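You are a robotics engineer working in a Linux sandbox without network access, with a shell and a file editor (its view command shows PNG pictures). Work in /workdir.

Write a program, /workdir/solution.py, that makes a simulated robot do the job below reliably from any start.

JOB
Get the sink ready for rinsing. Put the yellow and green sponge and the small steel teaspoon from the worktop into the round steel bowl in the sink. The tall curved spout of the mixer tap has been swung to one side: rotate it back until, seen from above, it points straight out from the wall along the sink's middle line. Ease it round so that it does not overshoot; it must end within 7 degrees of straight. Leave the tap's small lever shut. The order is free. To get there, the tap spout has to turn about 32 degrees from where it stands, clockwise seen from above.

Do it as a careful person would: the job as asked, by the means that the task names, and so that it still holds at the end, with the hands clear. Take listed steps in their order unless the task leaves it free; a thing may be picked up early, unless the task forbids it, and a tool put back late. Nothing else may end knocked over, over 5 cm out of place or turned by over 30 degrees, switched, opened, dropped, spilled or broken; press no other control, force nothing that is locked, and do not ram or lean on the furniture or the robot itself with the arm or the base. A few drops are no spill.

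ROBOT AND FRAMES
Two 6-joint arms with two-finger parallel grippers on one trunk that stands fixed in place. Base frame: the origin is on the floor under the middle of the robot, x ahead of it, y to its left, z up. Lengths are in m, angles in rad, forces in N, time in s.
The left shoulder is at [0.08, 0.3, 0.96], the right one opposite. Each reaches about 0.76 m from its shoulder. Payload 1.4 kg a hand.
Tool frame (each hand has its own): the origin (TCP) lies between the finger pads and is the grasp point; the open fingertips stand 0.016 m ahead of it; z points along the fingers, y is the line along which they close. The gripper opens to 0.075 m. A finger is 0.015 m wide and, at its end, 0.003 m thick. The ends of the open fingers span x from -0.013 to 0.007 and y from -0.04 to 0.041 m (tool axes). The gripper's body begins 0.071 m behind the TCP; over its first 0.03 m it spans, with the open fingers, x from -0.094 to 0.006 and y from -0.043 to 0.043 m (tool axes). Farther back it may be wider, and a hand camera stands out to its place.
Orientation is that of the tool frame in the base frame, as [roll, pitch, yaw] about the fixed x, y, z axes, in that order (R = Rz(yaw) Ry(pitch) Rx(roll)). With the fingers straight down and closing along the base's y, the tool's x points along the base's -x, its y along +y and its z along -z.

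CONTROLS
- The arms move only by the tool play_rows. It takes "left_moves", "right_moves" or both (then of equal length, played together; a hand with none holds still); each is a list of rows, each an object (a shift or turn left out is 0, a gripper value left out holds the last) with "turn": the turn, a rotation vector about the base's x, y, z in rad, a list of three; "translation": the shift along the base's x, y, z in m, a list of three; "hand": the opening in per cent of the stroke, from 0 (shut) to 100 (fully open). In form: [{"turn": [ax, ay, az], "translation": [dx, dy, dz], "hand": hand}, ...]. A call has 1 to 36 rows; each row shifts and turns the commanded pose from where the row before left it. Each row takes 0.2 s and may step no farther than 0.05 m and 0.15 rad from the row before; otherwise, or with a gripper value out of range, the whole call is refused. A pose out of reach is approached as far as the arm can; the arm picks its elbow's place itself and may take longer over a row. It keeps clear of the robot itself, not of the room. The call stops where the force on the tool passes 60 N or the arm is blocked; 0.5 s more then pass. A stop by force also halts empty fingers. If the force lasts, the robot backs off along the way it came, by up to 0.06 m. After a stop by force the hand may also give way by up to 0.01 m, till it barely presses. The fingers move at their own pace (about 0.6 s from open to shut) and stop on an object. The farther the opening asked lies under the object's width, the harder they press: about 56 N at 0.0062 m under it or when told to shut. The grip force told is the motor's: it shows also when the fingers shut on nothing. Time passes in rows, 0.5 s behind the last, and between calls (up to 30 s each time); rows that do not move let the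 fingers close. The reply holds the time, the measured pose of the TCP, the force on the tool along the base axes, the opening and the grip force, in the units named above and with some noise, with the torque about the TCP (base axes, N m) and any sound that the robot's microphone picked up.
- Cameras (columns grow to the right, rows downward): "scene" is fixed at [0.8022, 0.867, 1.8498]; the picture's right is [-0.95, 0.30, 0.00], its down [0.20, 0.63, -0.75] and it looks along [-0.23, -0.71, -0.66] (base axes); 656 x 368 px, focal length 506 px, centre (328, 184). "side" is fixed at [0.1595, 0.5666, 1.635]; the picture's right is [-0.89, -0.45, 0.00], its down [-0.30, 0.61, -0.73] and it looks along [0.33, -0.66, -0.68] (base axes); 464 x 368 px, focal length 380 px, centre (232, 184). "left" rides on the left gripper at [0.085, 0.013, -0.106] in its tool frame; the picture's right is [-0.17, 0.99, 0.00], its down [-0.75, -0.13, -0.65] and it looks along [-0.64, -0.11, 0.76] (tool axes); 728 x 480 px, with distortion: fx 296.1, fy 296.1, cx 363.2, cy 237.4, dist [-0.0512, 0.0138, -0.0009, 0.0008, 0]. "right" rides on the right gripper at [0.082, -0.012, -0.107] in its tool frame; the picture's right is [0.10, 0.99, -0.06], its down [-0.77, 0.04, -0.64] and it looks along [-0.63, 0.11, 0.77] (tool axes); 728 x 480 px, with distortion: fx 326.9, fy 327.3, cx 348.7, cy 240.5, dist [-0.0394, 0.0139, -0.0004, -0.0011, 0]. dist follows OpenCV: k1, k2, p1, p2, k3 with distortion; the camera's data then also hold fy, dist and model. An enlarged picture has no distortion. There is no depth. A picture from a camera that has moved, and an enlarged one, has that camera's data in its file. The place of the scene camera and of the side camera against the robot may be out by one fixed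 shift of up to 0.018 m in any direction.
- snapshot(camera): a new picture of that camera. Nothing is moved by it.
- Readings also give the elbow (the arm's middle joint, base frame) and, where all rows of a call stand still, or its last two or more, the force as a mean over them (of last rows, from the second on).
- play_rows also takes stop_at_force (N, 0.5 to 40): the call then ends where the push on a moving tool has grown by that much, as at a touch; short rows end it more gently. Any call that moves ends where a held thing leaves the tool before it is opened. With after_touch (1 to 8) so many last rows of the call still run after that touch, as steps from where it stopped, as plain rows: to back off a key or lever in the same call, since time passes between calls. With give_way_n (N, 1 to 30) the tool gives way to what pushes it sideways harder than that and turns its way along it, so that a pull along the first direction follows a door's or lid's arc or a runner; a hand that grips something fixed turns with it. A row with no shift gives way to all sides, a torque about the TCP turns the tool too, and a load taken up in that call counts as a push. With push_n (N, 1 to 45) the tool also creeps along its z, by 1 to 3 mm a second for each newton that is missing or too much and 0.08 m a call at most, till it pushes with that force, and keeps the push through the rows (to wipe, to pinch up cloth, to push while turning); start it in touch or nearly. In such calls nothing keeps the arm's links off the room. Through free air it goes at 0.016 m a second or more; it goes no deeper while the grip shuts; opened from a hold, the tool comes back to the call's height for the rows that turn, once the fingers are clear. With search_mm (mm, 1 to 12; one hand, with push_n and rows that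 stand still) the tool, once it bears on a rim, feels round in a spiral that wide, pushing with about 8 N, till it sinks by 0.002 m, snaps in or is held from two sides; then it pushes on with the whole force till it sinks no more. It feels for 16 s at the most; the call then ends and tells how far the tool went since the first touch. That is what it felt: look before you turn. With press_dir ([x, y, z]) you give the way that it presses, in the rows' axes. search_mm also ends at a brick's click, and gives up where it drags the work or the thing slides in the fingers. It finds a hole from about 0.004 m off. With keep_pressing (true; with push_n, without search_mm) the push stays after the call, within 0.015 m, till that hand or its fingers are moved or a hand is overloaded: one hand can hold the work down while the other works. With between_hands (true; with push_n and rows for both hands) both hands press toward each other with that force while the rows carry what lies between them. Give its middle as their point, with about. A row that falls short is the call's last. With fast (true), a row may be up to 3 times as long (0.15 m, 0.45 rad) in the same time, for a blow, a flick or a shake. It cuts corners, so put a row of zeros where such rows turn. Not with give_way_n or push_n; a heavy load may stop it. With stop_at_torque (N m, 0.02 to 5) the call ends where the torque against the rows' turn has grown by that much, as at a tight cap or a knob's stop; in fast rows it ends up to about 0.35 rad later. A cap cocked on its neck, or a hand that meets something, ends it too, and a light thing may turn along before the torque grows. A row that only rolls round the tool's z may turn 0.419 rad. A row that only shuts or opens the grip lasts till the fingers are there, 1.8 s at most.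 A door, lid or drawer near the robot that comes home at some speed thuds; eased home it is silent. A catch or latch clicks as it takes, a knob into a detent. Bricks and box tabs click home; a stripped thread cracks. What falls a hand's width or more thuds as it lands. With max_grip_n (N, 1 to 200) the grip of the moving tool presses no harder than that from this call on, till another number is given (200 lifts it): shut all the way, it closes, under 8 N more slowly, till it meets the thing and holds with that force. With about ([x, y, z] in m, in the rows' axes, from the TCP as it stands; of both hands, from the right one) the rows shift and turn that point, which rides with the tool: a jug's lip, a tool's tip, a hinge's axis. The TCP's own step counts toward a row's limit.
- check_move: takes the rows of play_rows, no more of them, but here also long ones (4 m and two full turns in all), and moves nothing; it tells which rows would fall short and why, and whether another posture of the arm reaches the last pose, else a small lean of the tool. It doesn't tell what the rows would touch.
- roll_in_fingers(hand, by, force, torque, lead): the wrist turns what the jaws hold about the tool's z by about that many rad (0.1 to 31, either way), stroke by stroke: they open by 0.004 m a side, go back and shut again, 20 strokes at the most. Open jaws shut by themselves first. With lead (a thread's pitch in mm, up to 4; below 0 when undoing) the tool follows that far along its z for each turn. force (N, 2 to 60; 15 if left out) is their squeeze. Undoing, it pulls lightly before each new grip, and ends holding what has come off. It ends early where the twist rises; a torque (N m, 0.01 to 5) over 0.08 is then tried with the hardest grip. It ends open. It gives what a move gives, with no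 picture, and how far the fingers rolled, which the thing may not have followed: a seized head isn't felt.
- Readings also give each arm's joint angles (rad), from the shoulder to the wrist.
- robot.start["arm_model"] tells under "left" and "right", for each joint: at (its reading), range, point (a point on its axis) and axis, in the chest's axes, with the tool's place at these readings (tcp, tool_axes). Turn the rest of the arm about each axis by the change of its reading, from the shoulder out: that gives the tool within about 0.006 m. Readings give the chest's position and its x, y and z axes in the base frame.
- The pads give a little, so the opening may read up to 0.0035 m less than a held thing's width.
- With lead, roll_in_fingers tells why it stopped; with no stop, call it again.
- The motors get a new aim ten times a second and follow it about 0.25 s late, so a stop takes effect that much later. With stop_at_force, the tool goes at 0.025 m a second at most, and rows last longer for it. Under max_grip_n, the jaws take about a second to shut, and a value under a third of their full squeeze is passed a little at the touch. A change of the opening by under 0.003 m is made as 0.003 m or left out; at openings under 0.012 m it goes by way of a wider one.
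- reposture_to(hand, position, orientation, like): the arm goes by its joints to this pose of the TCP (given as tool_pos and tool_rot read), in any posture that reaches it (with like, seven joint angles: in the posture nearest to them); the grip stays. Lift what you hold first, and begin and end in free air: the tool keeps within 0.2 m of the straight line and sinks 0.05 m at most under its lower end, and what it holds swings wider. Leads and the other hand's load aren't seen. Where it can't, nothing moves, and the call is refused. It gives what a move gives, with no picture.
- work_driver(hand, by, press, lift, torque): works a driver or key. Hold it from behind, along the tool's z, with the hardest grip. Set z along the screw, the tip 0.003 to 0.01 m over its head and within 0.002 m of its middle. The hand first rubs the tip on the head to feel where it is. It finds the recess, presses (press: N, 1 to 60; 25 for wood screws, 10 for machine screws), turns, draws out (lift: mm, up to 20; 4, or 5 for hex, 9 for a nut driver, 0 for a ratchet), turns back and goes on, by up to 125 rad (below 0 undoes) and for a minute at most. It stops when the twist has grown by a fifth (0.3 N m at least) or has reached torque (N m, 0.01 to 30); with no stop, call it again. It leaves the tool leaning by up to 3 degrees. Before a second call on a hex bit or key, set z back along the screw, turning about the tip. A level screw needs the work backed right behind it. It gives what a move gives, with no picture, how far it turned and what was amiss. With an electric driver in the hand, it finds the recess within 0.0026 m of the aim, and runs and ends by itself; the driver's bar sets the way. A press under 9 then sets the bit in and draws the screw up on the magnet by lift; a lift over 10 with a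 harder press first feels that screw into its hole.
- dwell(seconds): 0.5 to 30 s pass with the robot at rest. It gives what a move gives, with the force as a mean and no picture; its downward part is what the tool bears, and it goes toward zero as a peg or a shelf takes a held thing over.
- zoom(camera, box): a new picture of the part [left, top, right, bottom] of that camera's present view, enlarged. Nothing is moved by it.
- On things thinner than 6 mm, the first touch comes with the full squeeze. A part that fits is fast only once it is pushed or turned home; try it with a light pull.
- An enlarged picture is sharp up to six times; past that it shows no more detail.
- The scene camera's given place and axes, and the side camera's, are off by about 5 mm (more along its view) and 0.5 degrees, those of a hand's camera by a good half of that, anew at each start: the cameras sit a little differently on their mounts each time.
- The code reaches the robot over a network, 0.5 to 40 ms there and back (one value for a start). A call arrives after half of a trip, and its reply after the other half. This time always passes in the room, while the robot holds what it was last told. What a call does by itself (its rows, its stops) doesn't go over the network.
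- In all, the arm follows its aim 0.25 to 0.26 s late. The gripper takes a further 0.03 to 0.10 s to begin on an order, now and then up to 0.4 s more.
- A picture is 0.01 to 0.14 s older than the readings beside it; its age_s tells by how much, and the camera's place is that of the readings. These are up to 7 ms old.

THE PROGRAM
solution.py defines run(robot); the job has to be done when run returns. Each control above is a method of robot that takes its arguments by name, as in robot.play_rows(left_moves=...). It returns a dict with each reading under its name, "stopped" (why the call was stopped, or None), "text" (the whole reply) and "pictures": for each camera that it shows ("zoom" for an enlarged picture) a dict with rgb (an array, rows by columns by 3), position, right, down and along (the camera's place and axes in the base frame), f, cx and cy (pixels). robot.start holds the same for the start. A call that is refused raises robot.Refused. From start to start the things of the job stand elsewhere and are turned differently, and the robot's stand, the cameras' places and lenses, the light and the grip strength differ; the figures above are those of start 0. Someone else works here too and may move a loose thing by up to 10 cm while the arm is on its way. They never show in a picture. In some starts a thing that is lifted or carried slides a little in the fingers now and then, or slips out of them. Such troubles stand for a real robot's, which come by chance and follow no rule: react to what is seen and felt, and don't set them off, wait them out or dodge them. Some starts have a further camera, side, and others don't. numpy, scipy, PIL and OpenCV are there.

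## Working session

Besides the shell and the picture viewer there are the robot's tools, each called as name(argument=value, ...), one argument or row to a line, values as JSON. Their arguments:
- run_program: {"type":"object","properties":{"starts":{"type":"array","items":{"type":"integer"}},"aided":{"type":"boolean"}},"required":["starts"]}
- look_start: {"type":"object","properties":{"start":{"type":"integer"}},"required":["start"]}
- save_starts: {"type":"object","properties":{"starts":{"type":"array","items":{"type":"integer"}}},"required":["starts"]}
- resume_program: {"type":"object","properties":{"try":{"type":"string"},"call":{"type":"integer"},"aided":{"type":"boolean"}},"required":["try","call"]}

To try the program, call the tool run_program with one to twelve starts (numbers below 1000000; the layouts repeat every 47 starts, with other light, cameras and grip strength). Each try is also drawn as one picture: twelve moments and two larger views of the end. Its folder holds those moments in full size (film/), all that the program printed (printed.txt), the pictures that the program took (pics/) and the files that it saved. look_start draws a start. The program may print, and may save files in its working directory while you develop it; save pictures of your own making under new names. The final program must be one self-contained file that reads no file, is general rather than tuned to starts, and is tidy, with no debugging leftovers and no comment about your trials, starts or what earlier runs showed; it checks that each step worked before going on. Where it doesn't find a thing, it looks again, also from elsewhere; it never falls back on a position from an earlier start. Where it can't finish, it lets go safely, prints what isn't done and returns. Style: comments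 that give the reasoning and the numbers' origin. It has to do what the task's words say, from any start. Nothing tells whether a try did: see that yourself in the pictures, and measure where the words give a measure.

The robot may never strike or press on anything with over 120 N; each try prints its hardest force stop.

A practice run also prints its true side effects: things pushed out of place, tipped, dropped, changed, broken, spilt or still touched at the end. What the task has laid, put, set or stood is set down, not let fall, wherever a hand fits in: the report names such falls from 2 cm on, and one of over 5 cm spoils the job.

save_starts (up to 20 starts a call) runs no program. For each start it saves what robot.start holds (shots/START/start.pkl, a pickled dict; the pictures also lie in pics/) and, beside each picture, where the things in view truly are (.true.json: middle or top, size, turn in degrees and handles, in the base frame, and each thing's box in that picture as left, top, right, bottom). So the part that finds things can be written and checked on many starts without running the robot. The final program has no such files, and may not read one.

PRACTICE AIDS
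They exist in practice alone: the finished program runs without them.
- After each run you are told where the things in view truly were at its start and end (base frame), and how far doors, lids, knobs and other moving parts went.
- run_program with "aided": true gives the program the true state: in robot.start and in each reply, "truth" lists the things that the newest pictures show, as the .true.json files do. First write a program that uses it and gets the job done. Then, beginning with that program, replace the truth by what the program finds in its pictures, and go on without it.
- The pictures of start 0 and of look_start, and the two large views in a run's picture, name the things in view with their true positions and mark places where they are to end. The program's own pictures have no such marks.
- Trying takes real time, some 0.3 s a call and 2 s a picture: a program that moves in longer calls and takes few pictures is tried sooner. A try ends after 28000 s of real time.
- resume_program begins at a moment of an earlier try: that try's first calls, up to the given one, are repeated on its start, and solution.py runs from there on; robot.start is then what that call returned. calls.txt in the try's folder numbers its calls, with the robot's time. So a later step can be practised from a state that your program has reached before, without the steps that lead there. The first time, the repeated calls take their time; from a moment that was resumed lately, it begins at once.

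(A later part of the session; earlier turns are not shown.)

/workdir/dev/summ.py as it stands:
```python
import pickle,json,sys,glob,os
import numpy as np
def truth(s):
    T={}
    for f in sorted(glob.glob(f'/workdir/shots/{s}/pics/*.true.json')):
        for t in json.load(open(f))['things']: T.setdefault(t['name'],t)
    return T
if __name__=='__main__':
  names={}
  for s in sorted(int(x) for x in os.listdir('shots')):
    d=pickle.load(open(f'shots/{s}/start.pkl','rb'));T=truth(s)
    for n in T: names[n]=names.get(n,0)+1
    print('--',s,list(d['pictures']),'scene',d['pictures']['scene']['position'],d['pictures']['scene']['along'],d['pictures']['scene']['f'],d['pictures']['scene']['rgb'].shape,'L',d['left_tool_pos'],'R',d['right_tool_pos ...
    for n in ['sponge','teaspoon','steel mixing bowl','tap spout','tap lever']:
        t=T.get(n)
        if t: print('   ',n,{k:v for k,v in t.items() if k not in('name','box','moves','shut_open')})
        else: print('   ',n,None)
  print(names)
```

View /workdir/dev/m1.png

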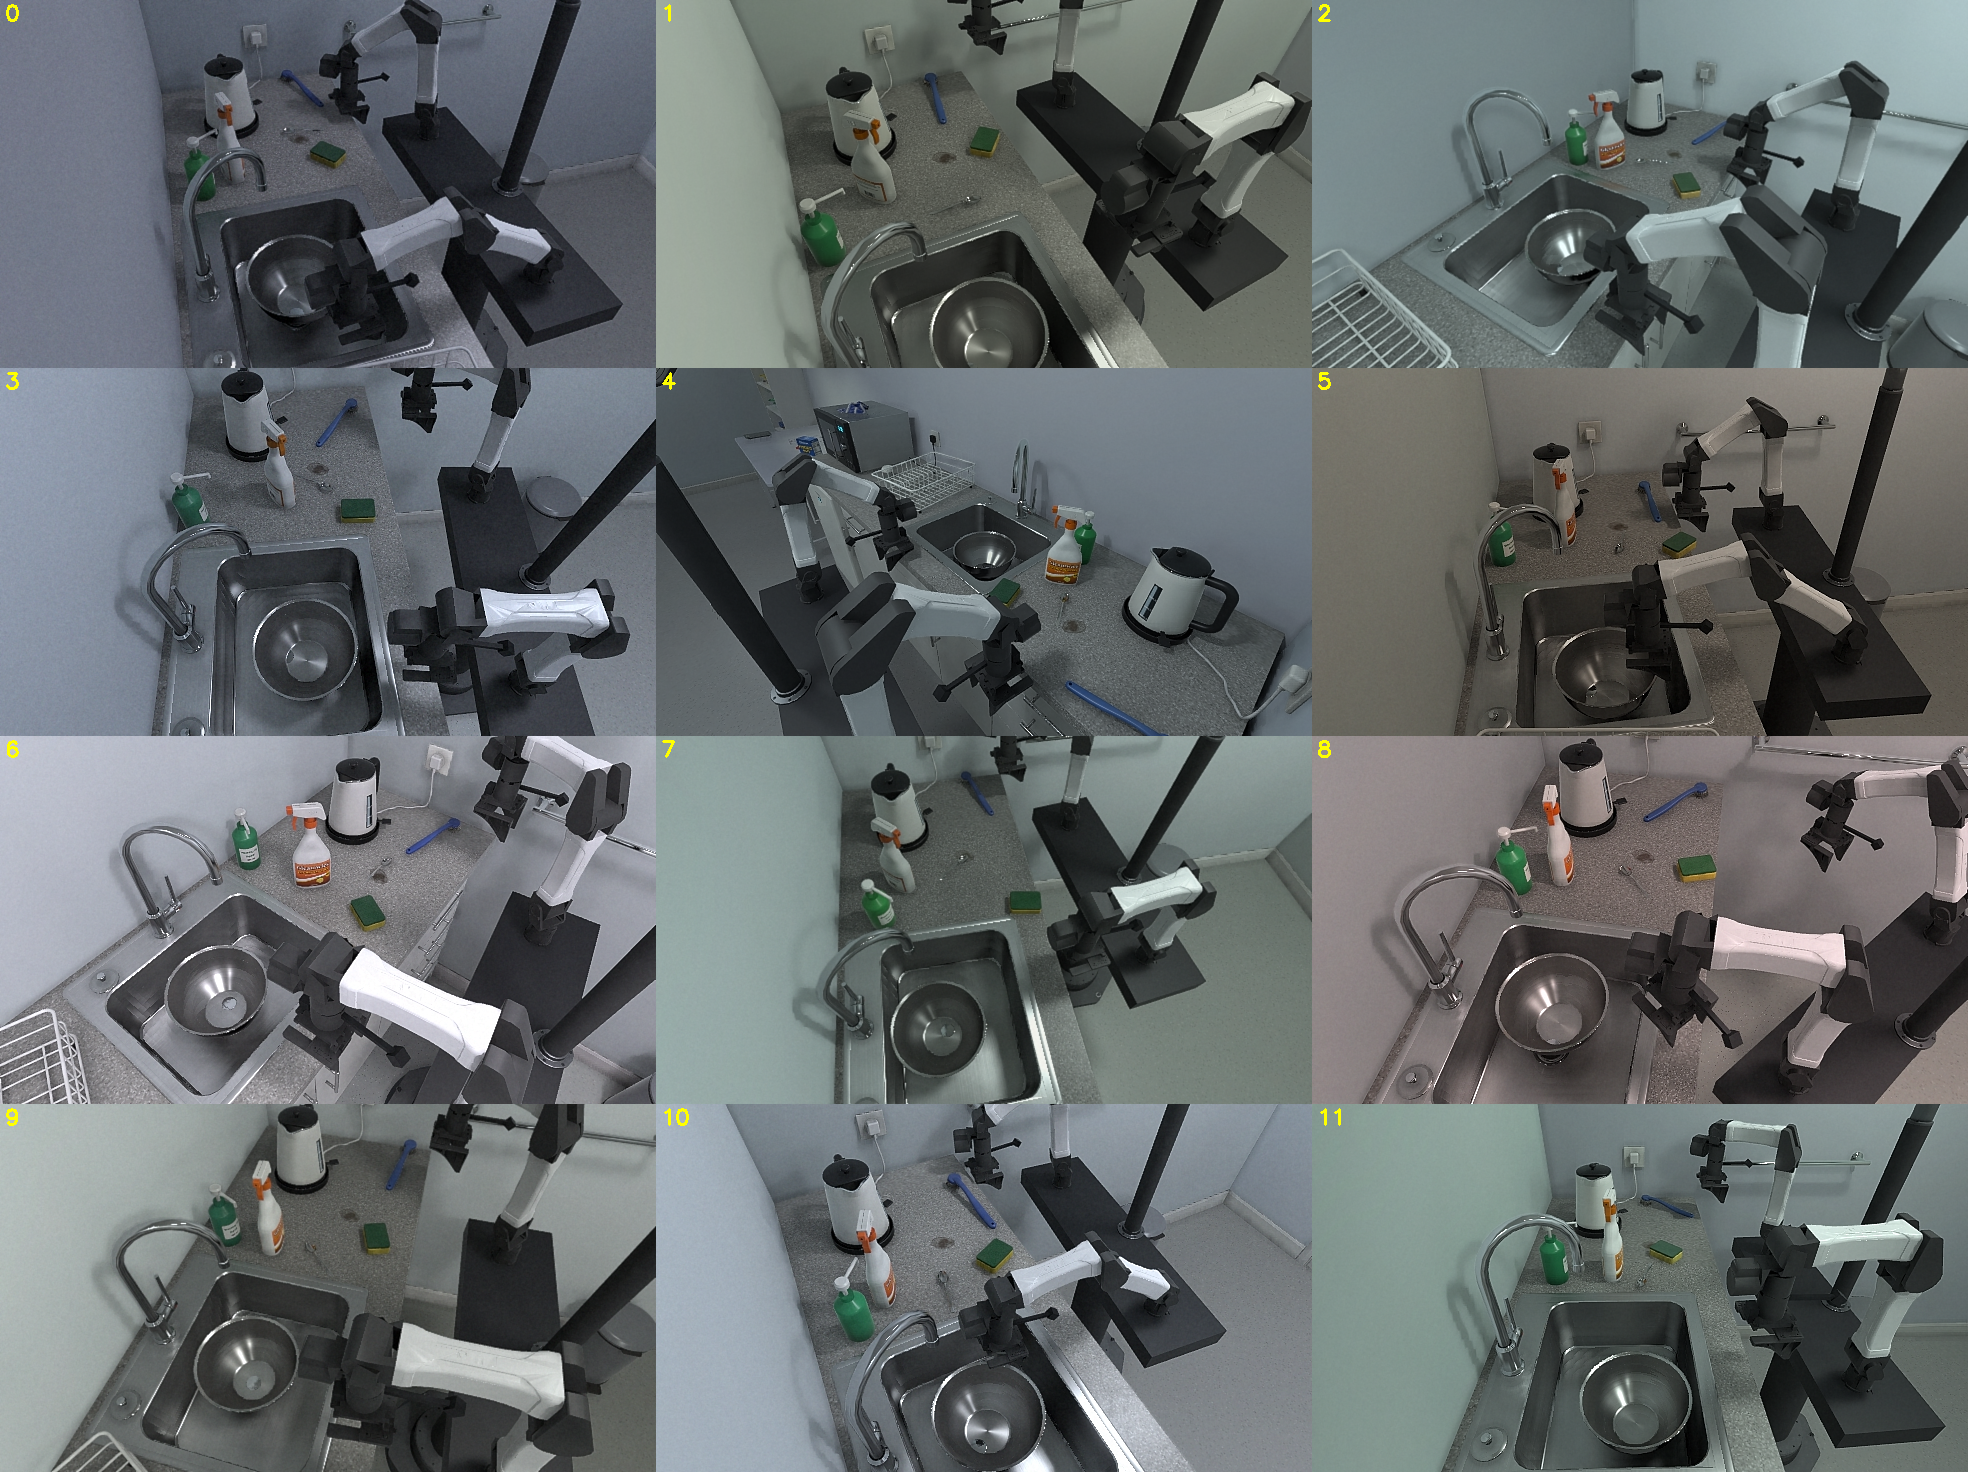

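View /workdir/dev/m2.png

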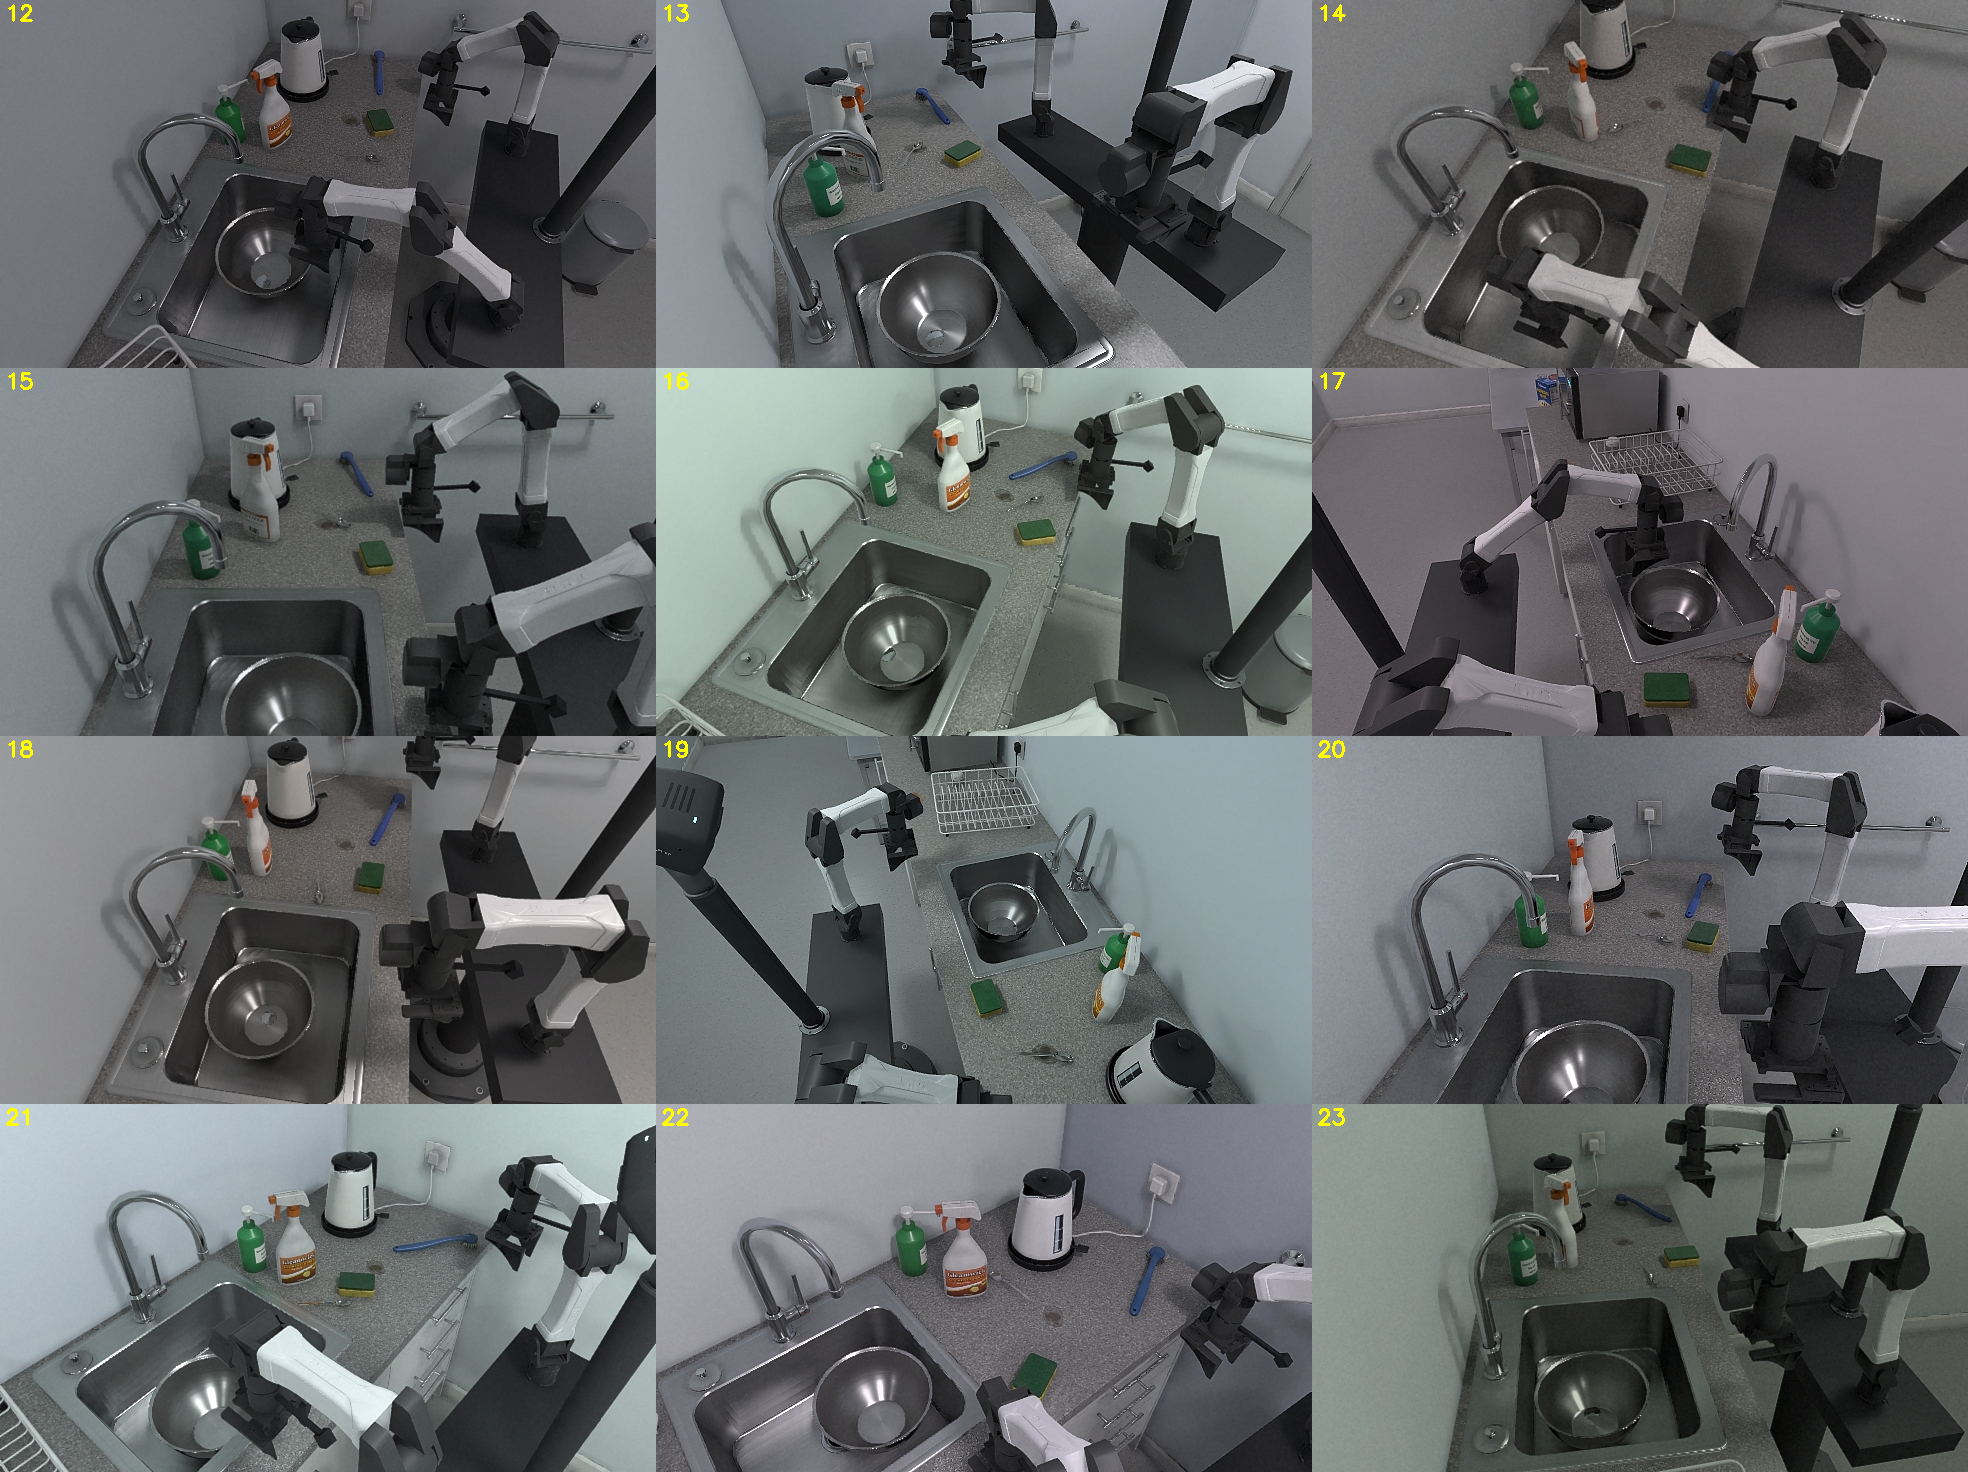

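```bash
cd /workdir; cat > solution.py <<'E'
import numpy as np, pickle, os, time, sys
def run(robot):
    print(os.getcwd(), os.listdir('.'), os.path.exists('/workdir/dev'), [m for m in dir(robot) if not m.startswith('_')])
    import cv2, scipy
    print(cv2.__version__, scipy.__version__, os.cpu_count())
    out=[]
    for box in ([130,90,350,310],[250,100,380,173],[300,40,420,130]):
        t=time.time()
        r=robot.zoom(camera='scene',box=box)
        print(time.time()-t, r['text'], list(r))
        p=r['pictures']['zoom']
        print({k:(v if k!='rgb' else v.shape) for k,v in p.items()})
        out.append(r)
    r=robot.zoom(camera='right',box=[200,140,500,340])
    p=r['pictures']['zoom']
    print({k:(v if k!='rgb' else v.shape) for k,v in p.items()})
    r=robot.play_rows(left_moves=[{'translation':[0,0,0.02]}]*8, right_moves=[{'translation':[0,0,0.02]}]*8)
    print(r['text'], list(r), list(r['pictures']))
    r=robot.check_move(left_moves=[{'translation':[0.3,0,0.0]}])
    print(r)
    r=robot.dwell(seconds=1)
    print(r['text'])
E
```

```text
(no output)
```

run_program(
  starts=[0],
  aided=true,
)

```text
start 0: the program ran to its end; ended at 3 s after 7 calls; force stops 0; side effects: none; picture: runs/003_start0/film.png
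truly, at the start (base frame, m): sponge middle [0.422, -0.247, 0.903]; steel mixing bowl middle [0.617, 0.104, 0.782], turned -43.0 degrees; teaspoon middle [0.457, -0.398, 0.894], turned -9.0 degrees; tap spout middle [0.766, 0.098, 1.152], turned to 32.0 degrees (shut 0.0, open 60.0); dish brush middle [0.395, -0.631, 0.906], turned -71.0 degrees; top drawer middle [0.516, -0.475, 0.759], slid to 0.0 (shut 0.0, open 0.463); plug middle [0.835, 0.317, 0.902], turned -97.0 degrees; kettle switch middle [0.57, -0.556, 0.924], turned to 0.0 degrees (shut 0.0, open 14.0); dish rack middle [0.611, 0.616, 0.948], turned -6.0 degrees; second drawer middle [0.516, -0.475, 0.619], slid to 0.0 (shut 0.0, open 0.463); kettle base cord middle [0.567, -0.698, 0.918]; tap lever middle [0.83, 0.078, 0.957], turned to 0.0 degrees (shut 0.0, open 40.0); kettle base middle [0.666, -0.506, 0.898], turned -92.0 degrees; kettle middle [0.664, -0.536, 0.998], turned -92.0 degrees; kettle base plug middle [0.52, -0.76, 1.052], turned 178.0 degrees
truly, at the end (base frame, m): sponge middle [0.422, -0.247, 0.903]; steel mixing bowl middle [0.617, 0.104, 0.782], turned -43.0 degrees; teaspoon middle [0.457, -0.398, 0.894], turned -9.0 degrees; tap spout middle [0.766, 0.098, 1.152], turned to 32.0 degrees (shut 0.0, open 60.0); dish brush middle [0.395, -0.631, 0.906], turned -71.0 degrees; plug middle [0.835, 0.317, 0.902], turned -97.0 degrees; top drawer middle [0.516, -0.475, 0.759], slid to 0.0 (shut 0.0, open 0.463); dish rack middle [0.611, 0.616, 0.948], turned -6.0 degrees; kettle switch middle [0.57, -0.556, 0.924], turned to 0.0 degrees (shut 0.0, open 14.0); tap lever middle [0.83, 0.078, 0.957], turned to 0.0 degrees (shut 0.0, open 40.0); kettle base cord middle [0.567,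 -0.698, 0.918]; kettle base plug middle [0.52, -0.76, 1.052], turned 178.0 degrees; second drawer middle [0.516, -0.475, 0.619], slid to 0.0 (shut 0.0, open 0.463); kettle middle [0.664, -0.536, 0.998], turned -92.0 degrees; kettle base middle [0.666, -0.506, 0.898], turned -92.0 degrees
truly, parts that move: tap spout turns from 0 (shut) to 60 (open) degrees: 32 at the start, 32 to 32 on the way, 32 at the end; top drawer slides from 0 (shut) to 463 (open) mm: 0 at the start, 0 to 0 on the way, 0 at the end; kettle switch turns from 0 (shut) to 14 (open) degrees: 0 at the start, 0 to 0 on the way, 0 at the end; second drawer slides from 0 (shut) to 463 (open) mm: 0 at the start, 0 to 0 on the way, 0 at the end; tap lever turns from 0 (shut) to 40 (open) degrees: 0 at the start, 0 to 0 on the way, 0 at the end
ize': [0.066, 0.066, 0.026], 'yaw': -97.0, 'tilt': 0, 'foot_top_z': [0.889, 0.915], 'handles': [[0.835, 0.317, 0.911]]}, {'name': 'top drawer', 'centre': [0.516, -0.475, 0.759], 'handles': [[0.277, -0.467, 0.775]], 'moves': 'slides', 'axis': [-1.0, 0.03, 0.0], 'now': 0.0, 'shut_open': [0.0, 0.463]}, {'name': 'dish rack', 'centre': [0.611, 0.616, 0.948], 'size': [0.409, 0.312, 0.122], 'yaw': -6.0, 'tilt': 0, 'foot_top_z': [0.887, 1.009]}, {'name': 'kettle switch', 'centre': [0.57, -0.556, 0.924], 'handles': [[0.565, -0.559, 0.928]], 'moves': 'turns', 'axis': [0.47, -0.88, 0.0], 'pivot': [0.603, -0.539, 0.924], 'now': 0.0, 'shut_open': [0.0, 14.0]}, {'name': 'tap lever', 'centre': [0.83, 0.078, 0.957], 'handles': [[0.83, 0.073, 1.021]], 'moves': 'turns', 'axis': [-0.03, -1.0, 0.0], 'pivot': [0.83, 0.091, 0.938], 'now': 0.0, 'shut_open': [0.0, 40.0]}, {'name': 'kettle base cord', 'centre': [0.567, -0.698, 0.918], 'corners': [[0.663, -0.588, 0.894], [0.663, -0.588,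 0.894], [0.513, -0.748, 0.932], [0.52, -0.749, 0.995]], 'top_z': 1.023}, {'name': 'kettle base plug', 'centre': [0.52, -0.76, 1.052], 'size': [0.035, 0.039, 0.042], 'yaw': 178.0, 'tilt': 90, 'foot_top_z': [1.033, 1.072]}, {'name': 'second drawer', 'centre': [0.516, -0.475, 0.619], 'handles': [[0.277, -0.467, 0.636]], 'moves': 'slides', 'axis': [-1.0, 0.03, 0.0], 'now': 0.0, 'shut_open': [0.0, 0.463]}, {'name': 'kettle', 'centre': [0.664, -0.536, 0.998], 'size': [0.213, 0.152, 0.191], 'yaw': -92.0, 'tilt': 0, 'foot_top_z': [0.902, 1.093], 'handles': [[0.661, -0.627, 1.012]]}, {'name': 'kettle base', 'centre': [0.666, -0.506, 0.898], 'size': [0.175, 0.175, 0.022], 'yaw': -92.0, 'tilt': 0, 'foot_top_z': [0.887, 0.909]}], 'pictures': {}}
clock: 3.1
left_tool_pos: [0.5165, 0.2992, 0.929]
left_tool_rot: [3.141, 0.094, 3.133]
left_force: [-2.0, -0.5, -1.2]
left_mean force: [-2.89, 0.0, -1.69]
left_ft_torque: [0.01, -0.55, 0.02]
left_width: 0.075
left_grasp_force: 0.1
left_joint angles: [0.003, 0.929, 0.0, 0.667, 1.452, 1.571, -0.005]
left_elbow: [0.2911, 0.2989, 1.118]
right_tool_pos: [0.2359, -0.4626, 0.9507]
right_tool_rot: [-3.136, -0.012, 3.137]
right_force: [0.1, -0.3, -1.2]
right_mean force: [0.62, 0.55, -1.81]
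right_ft_torque: [-0.02, -0.02, -0.06]
right_width: 0.075
right_grasp_force: 0.0
right_joint angles: [-0.632, 0.019, 0.0, 1.923, 1.204, 1.581, -0.627]
right_elbow: [0.0799, -0.3148, 1.224]
chest position: [-0.0002, -0.0001, 0.96]
chest axes: [[1.0, 0.0, 0.0], [0.0, 1.0, 0.0], [0.0, 0.0, 1.0]]
```

```bash
cd /workdir; ls -R runs/003_start0; cut -c1-700 runs/003_start0/printed.txt | head -60; cat runs/003_start0/calls.txt
```

```text
runs/003_start0:
calls.txt
film
film.png
pics
printed.txt
solution.py

runs/003_start0/film:
00_0s.png
01_0s.png
02_0s.png
03_0s.png
04_0s.png
05_0s.png
06_3s.png
07_3s.png
08_3s.png
09_3s.png
10_3s.png
11_3s.png

runs/003_start0/pics:
000_left.json
000_left.png
000_right.json
000_right.png
000_scene.json
000_scene.png
000_side.json
000_side.png
001_zoom.json
001_zoom.png
002_zoom.json
002_zoom.png
003_zoom.json
003_zoom.png
004_zoom.json
004_zoom.png
/workdir/runs/003_start0 ['.link', 'solution.py', 'printed.txt', 'pics'] True ['Refused', 'start']
4.12.0 1.16.1 2
0.4935116767883301 1.67 times; it has an f, cx and cy of its own ['stopped', 'text', '1.67 times; it has an f, cx and cy of its own', 'truth', 'pictures']
{'position': array([0.8022, 0.867 , 1.8498]), 'right': array([-0.9525,  0.3046,  0.    ]), 'down': array([ 0.2023,  0.6325, -0.7477]), 'along': array([-0.2277, -0.7121, -0.6641]), 'f': 845.6, 'cx': 475.2, 'cy': 157.2, 'age_s': 0.027, 'rgb': (368, 656, 3)}
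0.33159589767456055 5.04 times; it has an f, cx and cy of its own ['stopped', 'text', '5.04 times; it has an f, cx and cy of its own', 'truth', 'pictures']
{'position': array([0.8022, 0.867 , 1.8498]), 'right': array([-0.9525,  0.3046,  0.    ]), 'down': array([ 0.2023,  0.6325, -0.7477]), 'along': array([-0.2277, -0.7121, -0.6641]), 'f': 2548.5, 'cx': 393.5, 'cy': 423.5, 'age_s': 0.047, 'rgb': (368, 656, 3)}
0.300640344619751 4.09 times; it has an f, cx and cy of its own ['stopped', 'text', '4.09 times; it has an f, cx and cy of its own', 'truth', 'pictures']
{'position': array([0.8022, 0.867 , 1.8498]), 'right': array([-0.9525,  0.3046,  0.    ]), 'down': array([ 0.2023,  0.6325, -0.7477]), 'along': array([-0.2277, -0.7121, -0.6641]), 'f': 2067.1, 'cx': 197.2, 'cy': 588.8, 'age_s': 0.034, 'rgb': (368, 656, 3)}
{'position': array([ 0.1532, -0.4739,  0.9815]), 'right': array([-0.0973,  0.9939,  0.0517]), 'down': array([0.7678, 0.0419, 0.6392]), 'along': array([ 0.6331,  0.1018, -0.7673]), 'f': 774.2, 'cx': 360.1, 'cy': 240.4, 'age_s': 0.025, 'rgb': (479, 728, 3)}
clock: 1.6
left_tool_pos: [0.5166, 0.2993, 0.9292]
left_tool_rot: [3.14, 0.096, 3.133]
left_force: [2.2, 0.3, -0.9]
left_ft_torque: [-0.05, -0.5, -0.01]
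left_width: 0.075
left_grasp_force: 0.1
left_joint angles: [0.002, 0.929, 0.0, 0.667, 1.452, 1.571, -0.005]
left_elbow: [0.2911, 0.2989, 1.118]
left hand out of reach, approached as far as the arm can: row 4 (row 4: joint 4 at its end (1 is at the shoulder); short by 0.01 m and 0.0 rad)
right_tool_pos: [0.2358, -0.4626, 0.9508]
right_tool_rot: [-3.136, -0.012, 3.137]
right_force: [0.5, 1.0, -1.6]
right_ft_torque: [-0.05, -0.04, -0.01]
right_width: 0.075
right_grasp_force: 0.2
right_joint angles: [-0.632, 0.019, 0.0, 1.923, 1.204, 1.581, -0.627]
right_elbow: [0.0799, -0.3148, 1.224]
left joints allow a turn about the tool's z of: [2.094, -2.094]
right joints allow a turn about the tool's z of: [2.967, -1.396]
chest position: [-0.0002, -0.0001, 0.96]
chest axes: [[1.0, 0.0, 0.0], [0.0, 1.0, 0.0], [0.0, 0.0, 1.0]] ['stopped', 'text', 'clock', 'left_tool_pos', 'left_tool_rot', 'left_force', 'left_ft_torque', 'left_width', 'left_grasp_force', 'left_joint angles', 'left_elbow', 'left hand out of reach, approached as far as the arm can', 'right_tool_pos', 'right_tool_rot', 'right_force', 'right_ft_torque', 'right_width', 'right_grasp_force', 'right_joint angles', 'right_elbow', "left joints allow a turn about the tool's z of", "right joints allow a turn about the tool's z of", 'chest position', 'chest axes', 'truth', 'pictures'] []
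{'stopped': None, 'text': 'left hand would fall short: row 1 (row 1: joint 4 at its end (1 is at the shoulder); short by 0.298 m and 0.0 rad; no clear posture reaches the last pose from here)', 'left hand would fall short': 'row 1 (row 1: joint 4 at its end (1 is at the shoulder); short by 0.298 m and 0.0 rad; no clear posture reaches the last pose from here)', 'truth': [{'name': 'sponge', 'centre': [0.422, -0.247, 0.903], 'corners': [[0.472, -0.263, 0.89], [0.419, -0.194, 0.903], [0.373, -0.23, 0.89], [0.427, -0.299, 0.89]], 'top_z': 0.918}, {'name': 'steel mixing bowl', 'centre': [0.617, 0.104, 0.782], 'size': [0.253, 0.249, 0.122], 'yaw': -43.0, 'tilt': 0, 'foot_top_z': [0.721, 0.843]}, {
clock: 3.1
left_tool_pos: [0.5165, 0.2992, 0.929]
left_tool_rot: [3.141, 0.094, 3.133]
left_force: [-2.0, -0.5, -1.2]
left_mean force: [-2.89, 0.0, -1.69]
left_ft_torque: [0.01, -0.55, 0.02]
left_width: 0.075
left_grasp_force: 0.1
left_joint angles: [0.003, 0.929, 0.0, 0.667, 1.452, 1.571, -0.005]
left_elbow: [0.2911, 0.2989, 1.118]
right_tool_pos: [0.2359, -0.4626, 0.9507]
right_tool_rot: [-3.136, -0.012, 3.137]
right_force: [0.1, -0.3, -1.2]
right_mean force: [0.62, 0.55, -1.81]
right_ft_torque: [-0.02, -0.02, -0.06]
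right_width: 0.075
right_grasp_force: 0.0
right_joint angles: [-0.632, 0.019, 0.0, 1.923, 1.204, 1.581, -0.627]
right_elbow: [0.0799, -0.3148, 1.224]
chest position: [-0.0002, -0.0001, 0.96]
chest axes: [[1.0, 0.0, 0.0], [0.0, 1.0, 0.0], [0.0, 0.0, 1.0]]
1 0.1 s zoom
2 0.1 s zoom
3 0.1 s zoom
4 0.1 s zoom
5 1.6 s play_rows
6 1.6 s check_move
7 3.1 s dwell
```

```bash
cd /workdir; cat > dev/tile.py <<'E'
import sys,cv2,numpy as np
out=sys.argv[1]; n=int(sys.argv[2]); sc=float(sys.argv[3]); ims=[cv2.imread(f) for f in sys.argv[4:]]
H=max(i.shape[0] for i in ims);W=max(i.shape[1] for i in ims)
res=[]
for f,i in zip(sys.argv[4:],ims):
    c=np.zeros((H,W,3),np.uint8);c[:i.shape[0],:i.shape[1]]=i
    c=cv2.resize(c,None,fx=sc,fy=sc,interpolation=cv2.INTER_AREA)
    p=f.split('/'); cv2.putText(c,(p[1] if len(p)>2 else '')+' '+p[-1][:-4],(3,12),0,0.4,(0,255,255),1);res.append(c)
while len(res)%n: res.append(res[0]*0)
cv2.imwrite(out,np.vstack([np.hstack(res[i:i+n]) for i in range(0,len(res),n)]))
E
python3 dev/tile.py dev/t.png 2 1 runs/003_start0/pics/00[1-4]_zoom.png
```

```text
(no output)
```

View /workdir/dev/t.png

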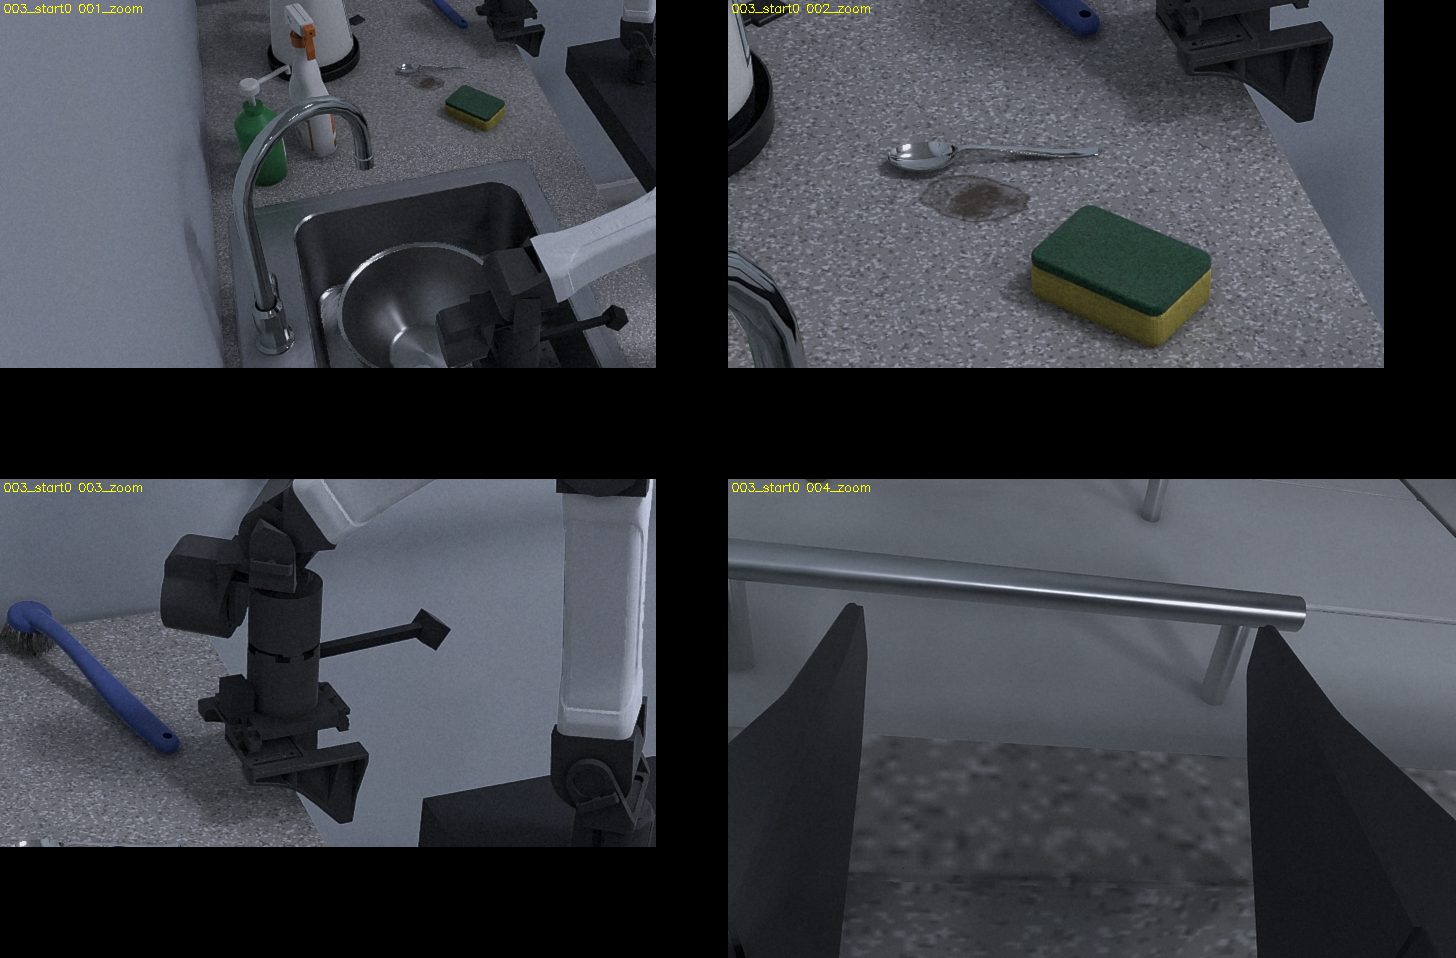

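```bash
cd /workdir; cat > dev/k0.py <<'E'
import pickle,numpy as np
np.set_printoptions(precision=4,suppress=True,linewidth=200)
from summ import truth
rows=[]
for s in range(30):
    d=pickle.load(open(f'/workdir/shots/{s}/start.pkl','rb'))
    for h in('left','right'):
        m=d['arm_model'][h];P=np.array(m['point']);A=np.array(m['axis']);q=m['at'];R=np.array(m['tool_axes']).T
        w5=P[5]+A[5]*((P[6]-P[5])@A[5])
        fa=P[4]-P[3]
        pic=d['pictures'][h]
        rows.append([P[0][0],abs(P[0][1]),np.linalg.norm((P[1]-P[0])[:2]),np.linalg.norm(P[3]-P[1]),np.linalg.norm(fa),q[1]+q[3]-np.arctan2(np.linalg.norm(fa[:2]),fa[2]),np.linalg.norm(w5-P[4]),*(R.T@(np.array(m['tcp'])-w5)),*d['chest position'],*(R.T@(pic['position']-d[h+'_tool_pos'])),*(R.T@pic['along']),pic['f']])
rows=np.array(rows)
for k in (0,1):
  print(rows[k::2].mean(0));print(rows[k::2].std(0)); print(rows[k::2].min(0));print(rows[k::2].max(0))
print()
for s in range(30):
    T=truth(s);sp=T['tap spout'];pv=np.array(sp['pivot']);hd=np.array(sp['handles'][0]);h=T['teaspoon']['foot_top_z'][0]
    v=hd-pv;sc=np.linalg.norm(v)/np.hypot(.187,.141);yaw=np.arctan2(-v[1],-v[0])-np.radians(32)
    Rz=np.array([[np.cos(yaw),np.sin(yaw)],[-np.sin(yaw),np.cos(yaw)]])
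    f=lambda n:Rz@(np.array(T[n]['centre'][:2])-pv[:2])/sc
    print(s,'s %.3f h %.3f h-0.9s %.3f yaw %.1f piv %.4f r %.4f bowlz %.4f %.4f'%(sc,h,h-.9*sc,np.degrees(yaw),(pv[2]-h)/sc,np.linalg.norm(v[:2])/sc,*((np.array(T['steel mixing bowl']['foot_top_z'])-h)/sc)),'%.4f %.4f'%(T['steel mixing bowl']['size'][0]/sc,T['teaspoon']['size'][0]/sc),f('steel mixing bowl').round(3),f('sponge').round(3),f('teaspoon').round(3))
E
cd dev; python3 k0.py
```

```text
[  0.06     0.3      0.02     0.264    0.2522   0.2401   0.074    0.044    0.       0.1663  -0.      -0.0001   0.96     0.0823   0.0085  -0.1076  -0.6     -0.0676   0.7947 306.4667]
[ 0.      0.      0.      0.      0.      0.0001  0.      0.      0.      0.      0.0001  0.0001  0.0001  0.0025  0.0036  0.0019  0.0374  0.0417  0.028  25.4223]
[  0.06     0.3      0.02     0.2639   0.2522   0.2399   0.0739   0.0439  -0.0001   0.1662  -0.0003  -0.0002   0.9598   0.0775   0.0022  -0.1112  -0.6749  -0.1252   0.7377 262.9   ]
[  0.06     0.3      0.02     0.264    0.2523   0.2404   0.0741   0.0441   0.0001   0.1664   0.0002   0.0001   0.9602   0.087    0.0132  -0.105   -0.5453   0.0052   0.8322 358.8   ]
[  0.06     0.3      0.02     0.264    0.2522   0.2402   0.074    0.044   -0.       0.1663  -0.      -0.0001   0.96     0.0839  -0.0084  -0.1083  -0.5991   0.0625   0.796  313.3733]
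[ 0.      0.      0.      0.      0.      0.0002  0.      0.      0.      0.      0.0001  0.0001  0.0001  0.0033  0.004   0.0015  0.0336  0.0422  0.0263 22.5076]
[  0.06     0.3      0.02     0.2639   0.2522   0.2399   0.0739   0.0439  -0.0001   0.1662  -0.0003  -0.0002   0.9598   0.0787  -0.0142  -0.1111  -0.6659  -0.0047   0.7411 263.9   ]
[  0.06     0.3      0.02     0.2641   0.2523   0.2406   0.0741   0.0441   0.0001   0.1663   0.0002   0.0001   0.9602   0.0901  -0.0016  -0.1055  -0.531    0.1295   0.8398 366.1   ]

0 s 0.988 h 0.887 h-0.9s -0.002 yaw -1.8 piv 0.0911 r 0.1873 bowlz -0.1680 -0.0445 0.2560 0.1376 [-0.216 -0.039] [-0.402 -0.401] [-0.362 -0.552]
1 s 0.991 h 0.881 h-0.9s -0.011 yaw -3.6 piv 0.0908 r 0.1868 bowlz -0.1674 -0.0444 0.2562 0.1372 [-0.259 -0.026] [-0.463 -0.518] [-0.303 -0.337]
2 s 0.989 h 0.891 h-0.9s 0.000 yaw 5.5 piv 0.0910 r 0.1874 bowlz -0.1678 -0.0445 0.2557 0.1374 [-0.252 -0.034] [-0.46  -0.347] [-0.304 -0.431]
3 s 1.039 h 0.940 h-0.9s 0.005 yaw 7.2 piv 0.0914 r 0.1874 bowlz -0.1674 -0.0443 0.2559 0.1376 [-0.258  0.019] [-0.435 -0.33 ] [-0.321 -0.462]
4 s 0.987 h 0.889 h-0.9s 0.000 yaw 5.3 piv 0.0912 r 0.1872 bowlz -0.1681 -0.0446 0.2562 0.1377 [-0.237 -0.025] [-0.402 -0.308] [-0.313 -0.455]
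5 s 0.998 h 0.900 h-0.9s 0.002 yaw 3.6 piv 0.0912 r 0.1875 bowlz -0.1674 -0.0441 0.2556 0.1373 [-0.247  0.027] [-0.507 -0.36 ] [-0.34  -0.422]
6 s 0.993 h 0.888 h-0.9s -0.005 yaw -5.4 piv 0.0907 r 0.1870 bowlz -0.1682 -0.0443 0.2559 0.1370 [-0.208  0.017] [-0.397 -0.367] [-0.324 -0.53 ]
7 s 1.044 h 0.941 h-0.9s 0.001 yaw -6.9 piv 0.0910 r 0.1872 bowlz -0.1666 -0.0440 0.2557 0.1369 [-0.185  0.012] [-0.489 -0.292] [-0.292 -0.47 ]
8 s 1.034 h 0.920 h-0.9s -0.010 yaw 40.6 piv 0.0919 r 0.1876 bowlz -0.1674 -0.0445 0.2564 0.1374 [-0.204 -0.062] [-0.489 -0.479] [-0.334 -0.413]
9 s 0.983 h 0.883 h-0.9s -0.002 yaw 0.1 piv 0.0916 r 0.1874 bowlz -0.1679 -0.0448 0.2574 0.1384 [-0.2   -0.009] [-0.438 -0.432] [-0.297 -0.326]
10 s 1.036 h 0.933 h-0.9s 0.001 yaw 6.1 piv 0.0917 r 0.1877 bowlz -0.1670 -0.0444 0.2559 0.1371 [-0.241 -0.027] [-0.442 -0.395] [-0.279 -0.346]
11 s 1.042 h 0.937 h-0.9s -0.000 yaw -3.5 piv 0.0912 r 0.1869 bowlz -0.1680 -0.0451 0.2564 0.1373 [-0.278  0.044] [-0.384 -0.455] [-0.314 -0.345]
12 s 1.038 h 0.936 h-0.9s 0.002 yaw 6.5 piv 0.0906 r 0.1872 bowlz -0.1677 -0.0443 0.2563 0.1378 [-0.213 -0.038] [-0.429 -0.511] [-0.39  -0.363]
13 s 1.001 h 0.904 h-0.9s 0.003 yaw -6.4 piv 0.0909 r 0.1871 bowlz -0.1668 -0.0439 0.2556 0.1368 [-0.224 -0.011] [-0.449 -0.406] [-0.313 -0.481]
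14 s 1.016 h 0.911 h-0.9s -0.004 yaw 6.0 piv 0.0915 r 0.1872 bowlz -0.1673 -0.0443 0.2559 0.1378 [-0.202 -0.081] [-0.482 -0.334] [-0.297 -0.422]
15 s 0.994 h 0.897 h-0.9s 0.002 yaw 4.3 piv 0.0905 r 0.1871 bowlz -0.1670 -0.0443 0.2555 0.1368 [-0.272  0.009] [-0.453 -0.356] [-0.35  -0.543]
16 s 0.993 h 0.885 h-0.9s -0.008 yaw -6.1 piv 0.0917 r 0.1870 bowlz -0.1672 -0.0443 0.2559 0.1380 [-0.248  0.005] [-0.473 -0.384] [-0.404 -0.495]
17 s 0.987 h 0.884 h-0.9s -0.004 yaw 5.7 piv 0.0922 r 0.1871 bowlz -0.1682 -0.0446 0.2574 0.1378 [-0.269 -0.045] [-0.406 -0.351] [-0.256 -0.305]
18 s 1.016 h 0.903 h-0.9s -0.011 yaw -5.4 piv 0.0916 r 0.1871 bowlz -0.1674 -0.0443 0.2560 0.1379 [-0.2    0.021] [-0.429 -0.37 ] [-0.286 -0.327]
19 s 1.038 h 0.921 h-0.9s -0.013 yaw 3.6 piv 0.0906 r 0.1872 bowlz -0.1677 -0.0443 0.2554 0.1369 [-0.26   0.018] [-0.438 -0.333] [-0.345 -0.52 ]
20 s 1.013 h 0.911 h-0.9s -0.000 yaw -6.7 piv 0.0908 r 0.1868 bowlz -0.1679 -0.0444 0.2567 0.1382 [-0.255  0.   ] [-0.475 -0.391] [-0.339 -0.393]
21 s 1.037 h 0.929 h-0.9s -0.005 yaw 5.0 piv 0.0906 r 0.1872 bowlz -0.1668 -0.0443 0.2554 0.1369 [-0.278  0.044] [-0.348 -0.409] [-0.32  -0.308]
22 s 1.016 h 0.914 h-0.9s -0.000 yaw 6.4 piv 0.0906 r 0.1871 bowlz -0.1674 -0.0443 0.2560 0.1379 [-0.232 -0.09 ] [-0.446 -0.361] [-0.204 -0.498]
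23 s 1.015 h 0.913 h-0.9s -0.001 yaw -2.3 piv 0.0916 r 0.1871 bowlz -0.1675 -0.0443 0.2562 0.1379 [-0.206  0.039] [-0.494 -0.386] [-0.39  -0.335]
24 s 1.045 h 0.935 h-0.9s -0.005 yaw -3.6 piv 0.0919 r 0.1872 bowlz -0.1675 -0.0440 0.2566 0.1379 [-0.192 -0.035] [-0.474 -0.344] [-0.31  -0.414]
25 s 1.015 h 0.903 h-0.9s -0.011 yaw -2.3 piv 0.0906 r 0.1871 bowlz -0.1675 -0.0443 0.2562 0.1379 [-0.268  0.038] [-0.473 -0.333] [-0.382 -0.393]
26 s 0.994 h 0.894 h-0.9s -0.001 yaw -4.5 piv 0.0905 r 0.1871 bowlz -0.1680 -0.0443 0.2555 0.1378 [-0.243 -0.094] [-0.464 -0.31 ] [-0.346 -0.522]
27 s 0.986 h 0.881 h-0.9s -0.007 yaw 3.1 piv 0.0912 r 0.1871 bowlz -0.1683 -0.0446 0.2565 0.1379 [-0.202 -0.064] [-0.426 -0.525] [-0.388 -0.369]
28 s 1.042 h 0.942 h-0.9s 0.004 yaw 3.8 piv 0.0902 r 0.1870 bowlz -0.1679 -0.0451 0.2562 0.1372 [-0.247 -0.039] [-0.464 -0.356] [-0.34  -0.508]
29 s 0.988 h 0.883 h-0.9s -0.006 yaw 6.9 piv 0.0911 r 0.1872 bowlz -0.1681 -0.0445 0.2561 0.1377 [-0.233  0.021] [-0.428 -0.371] [-0.299 -0.409]
```

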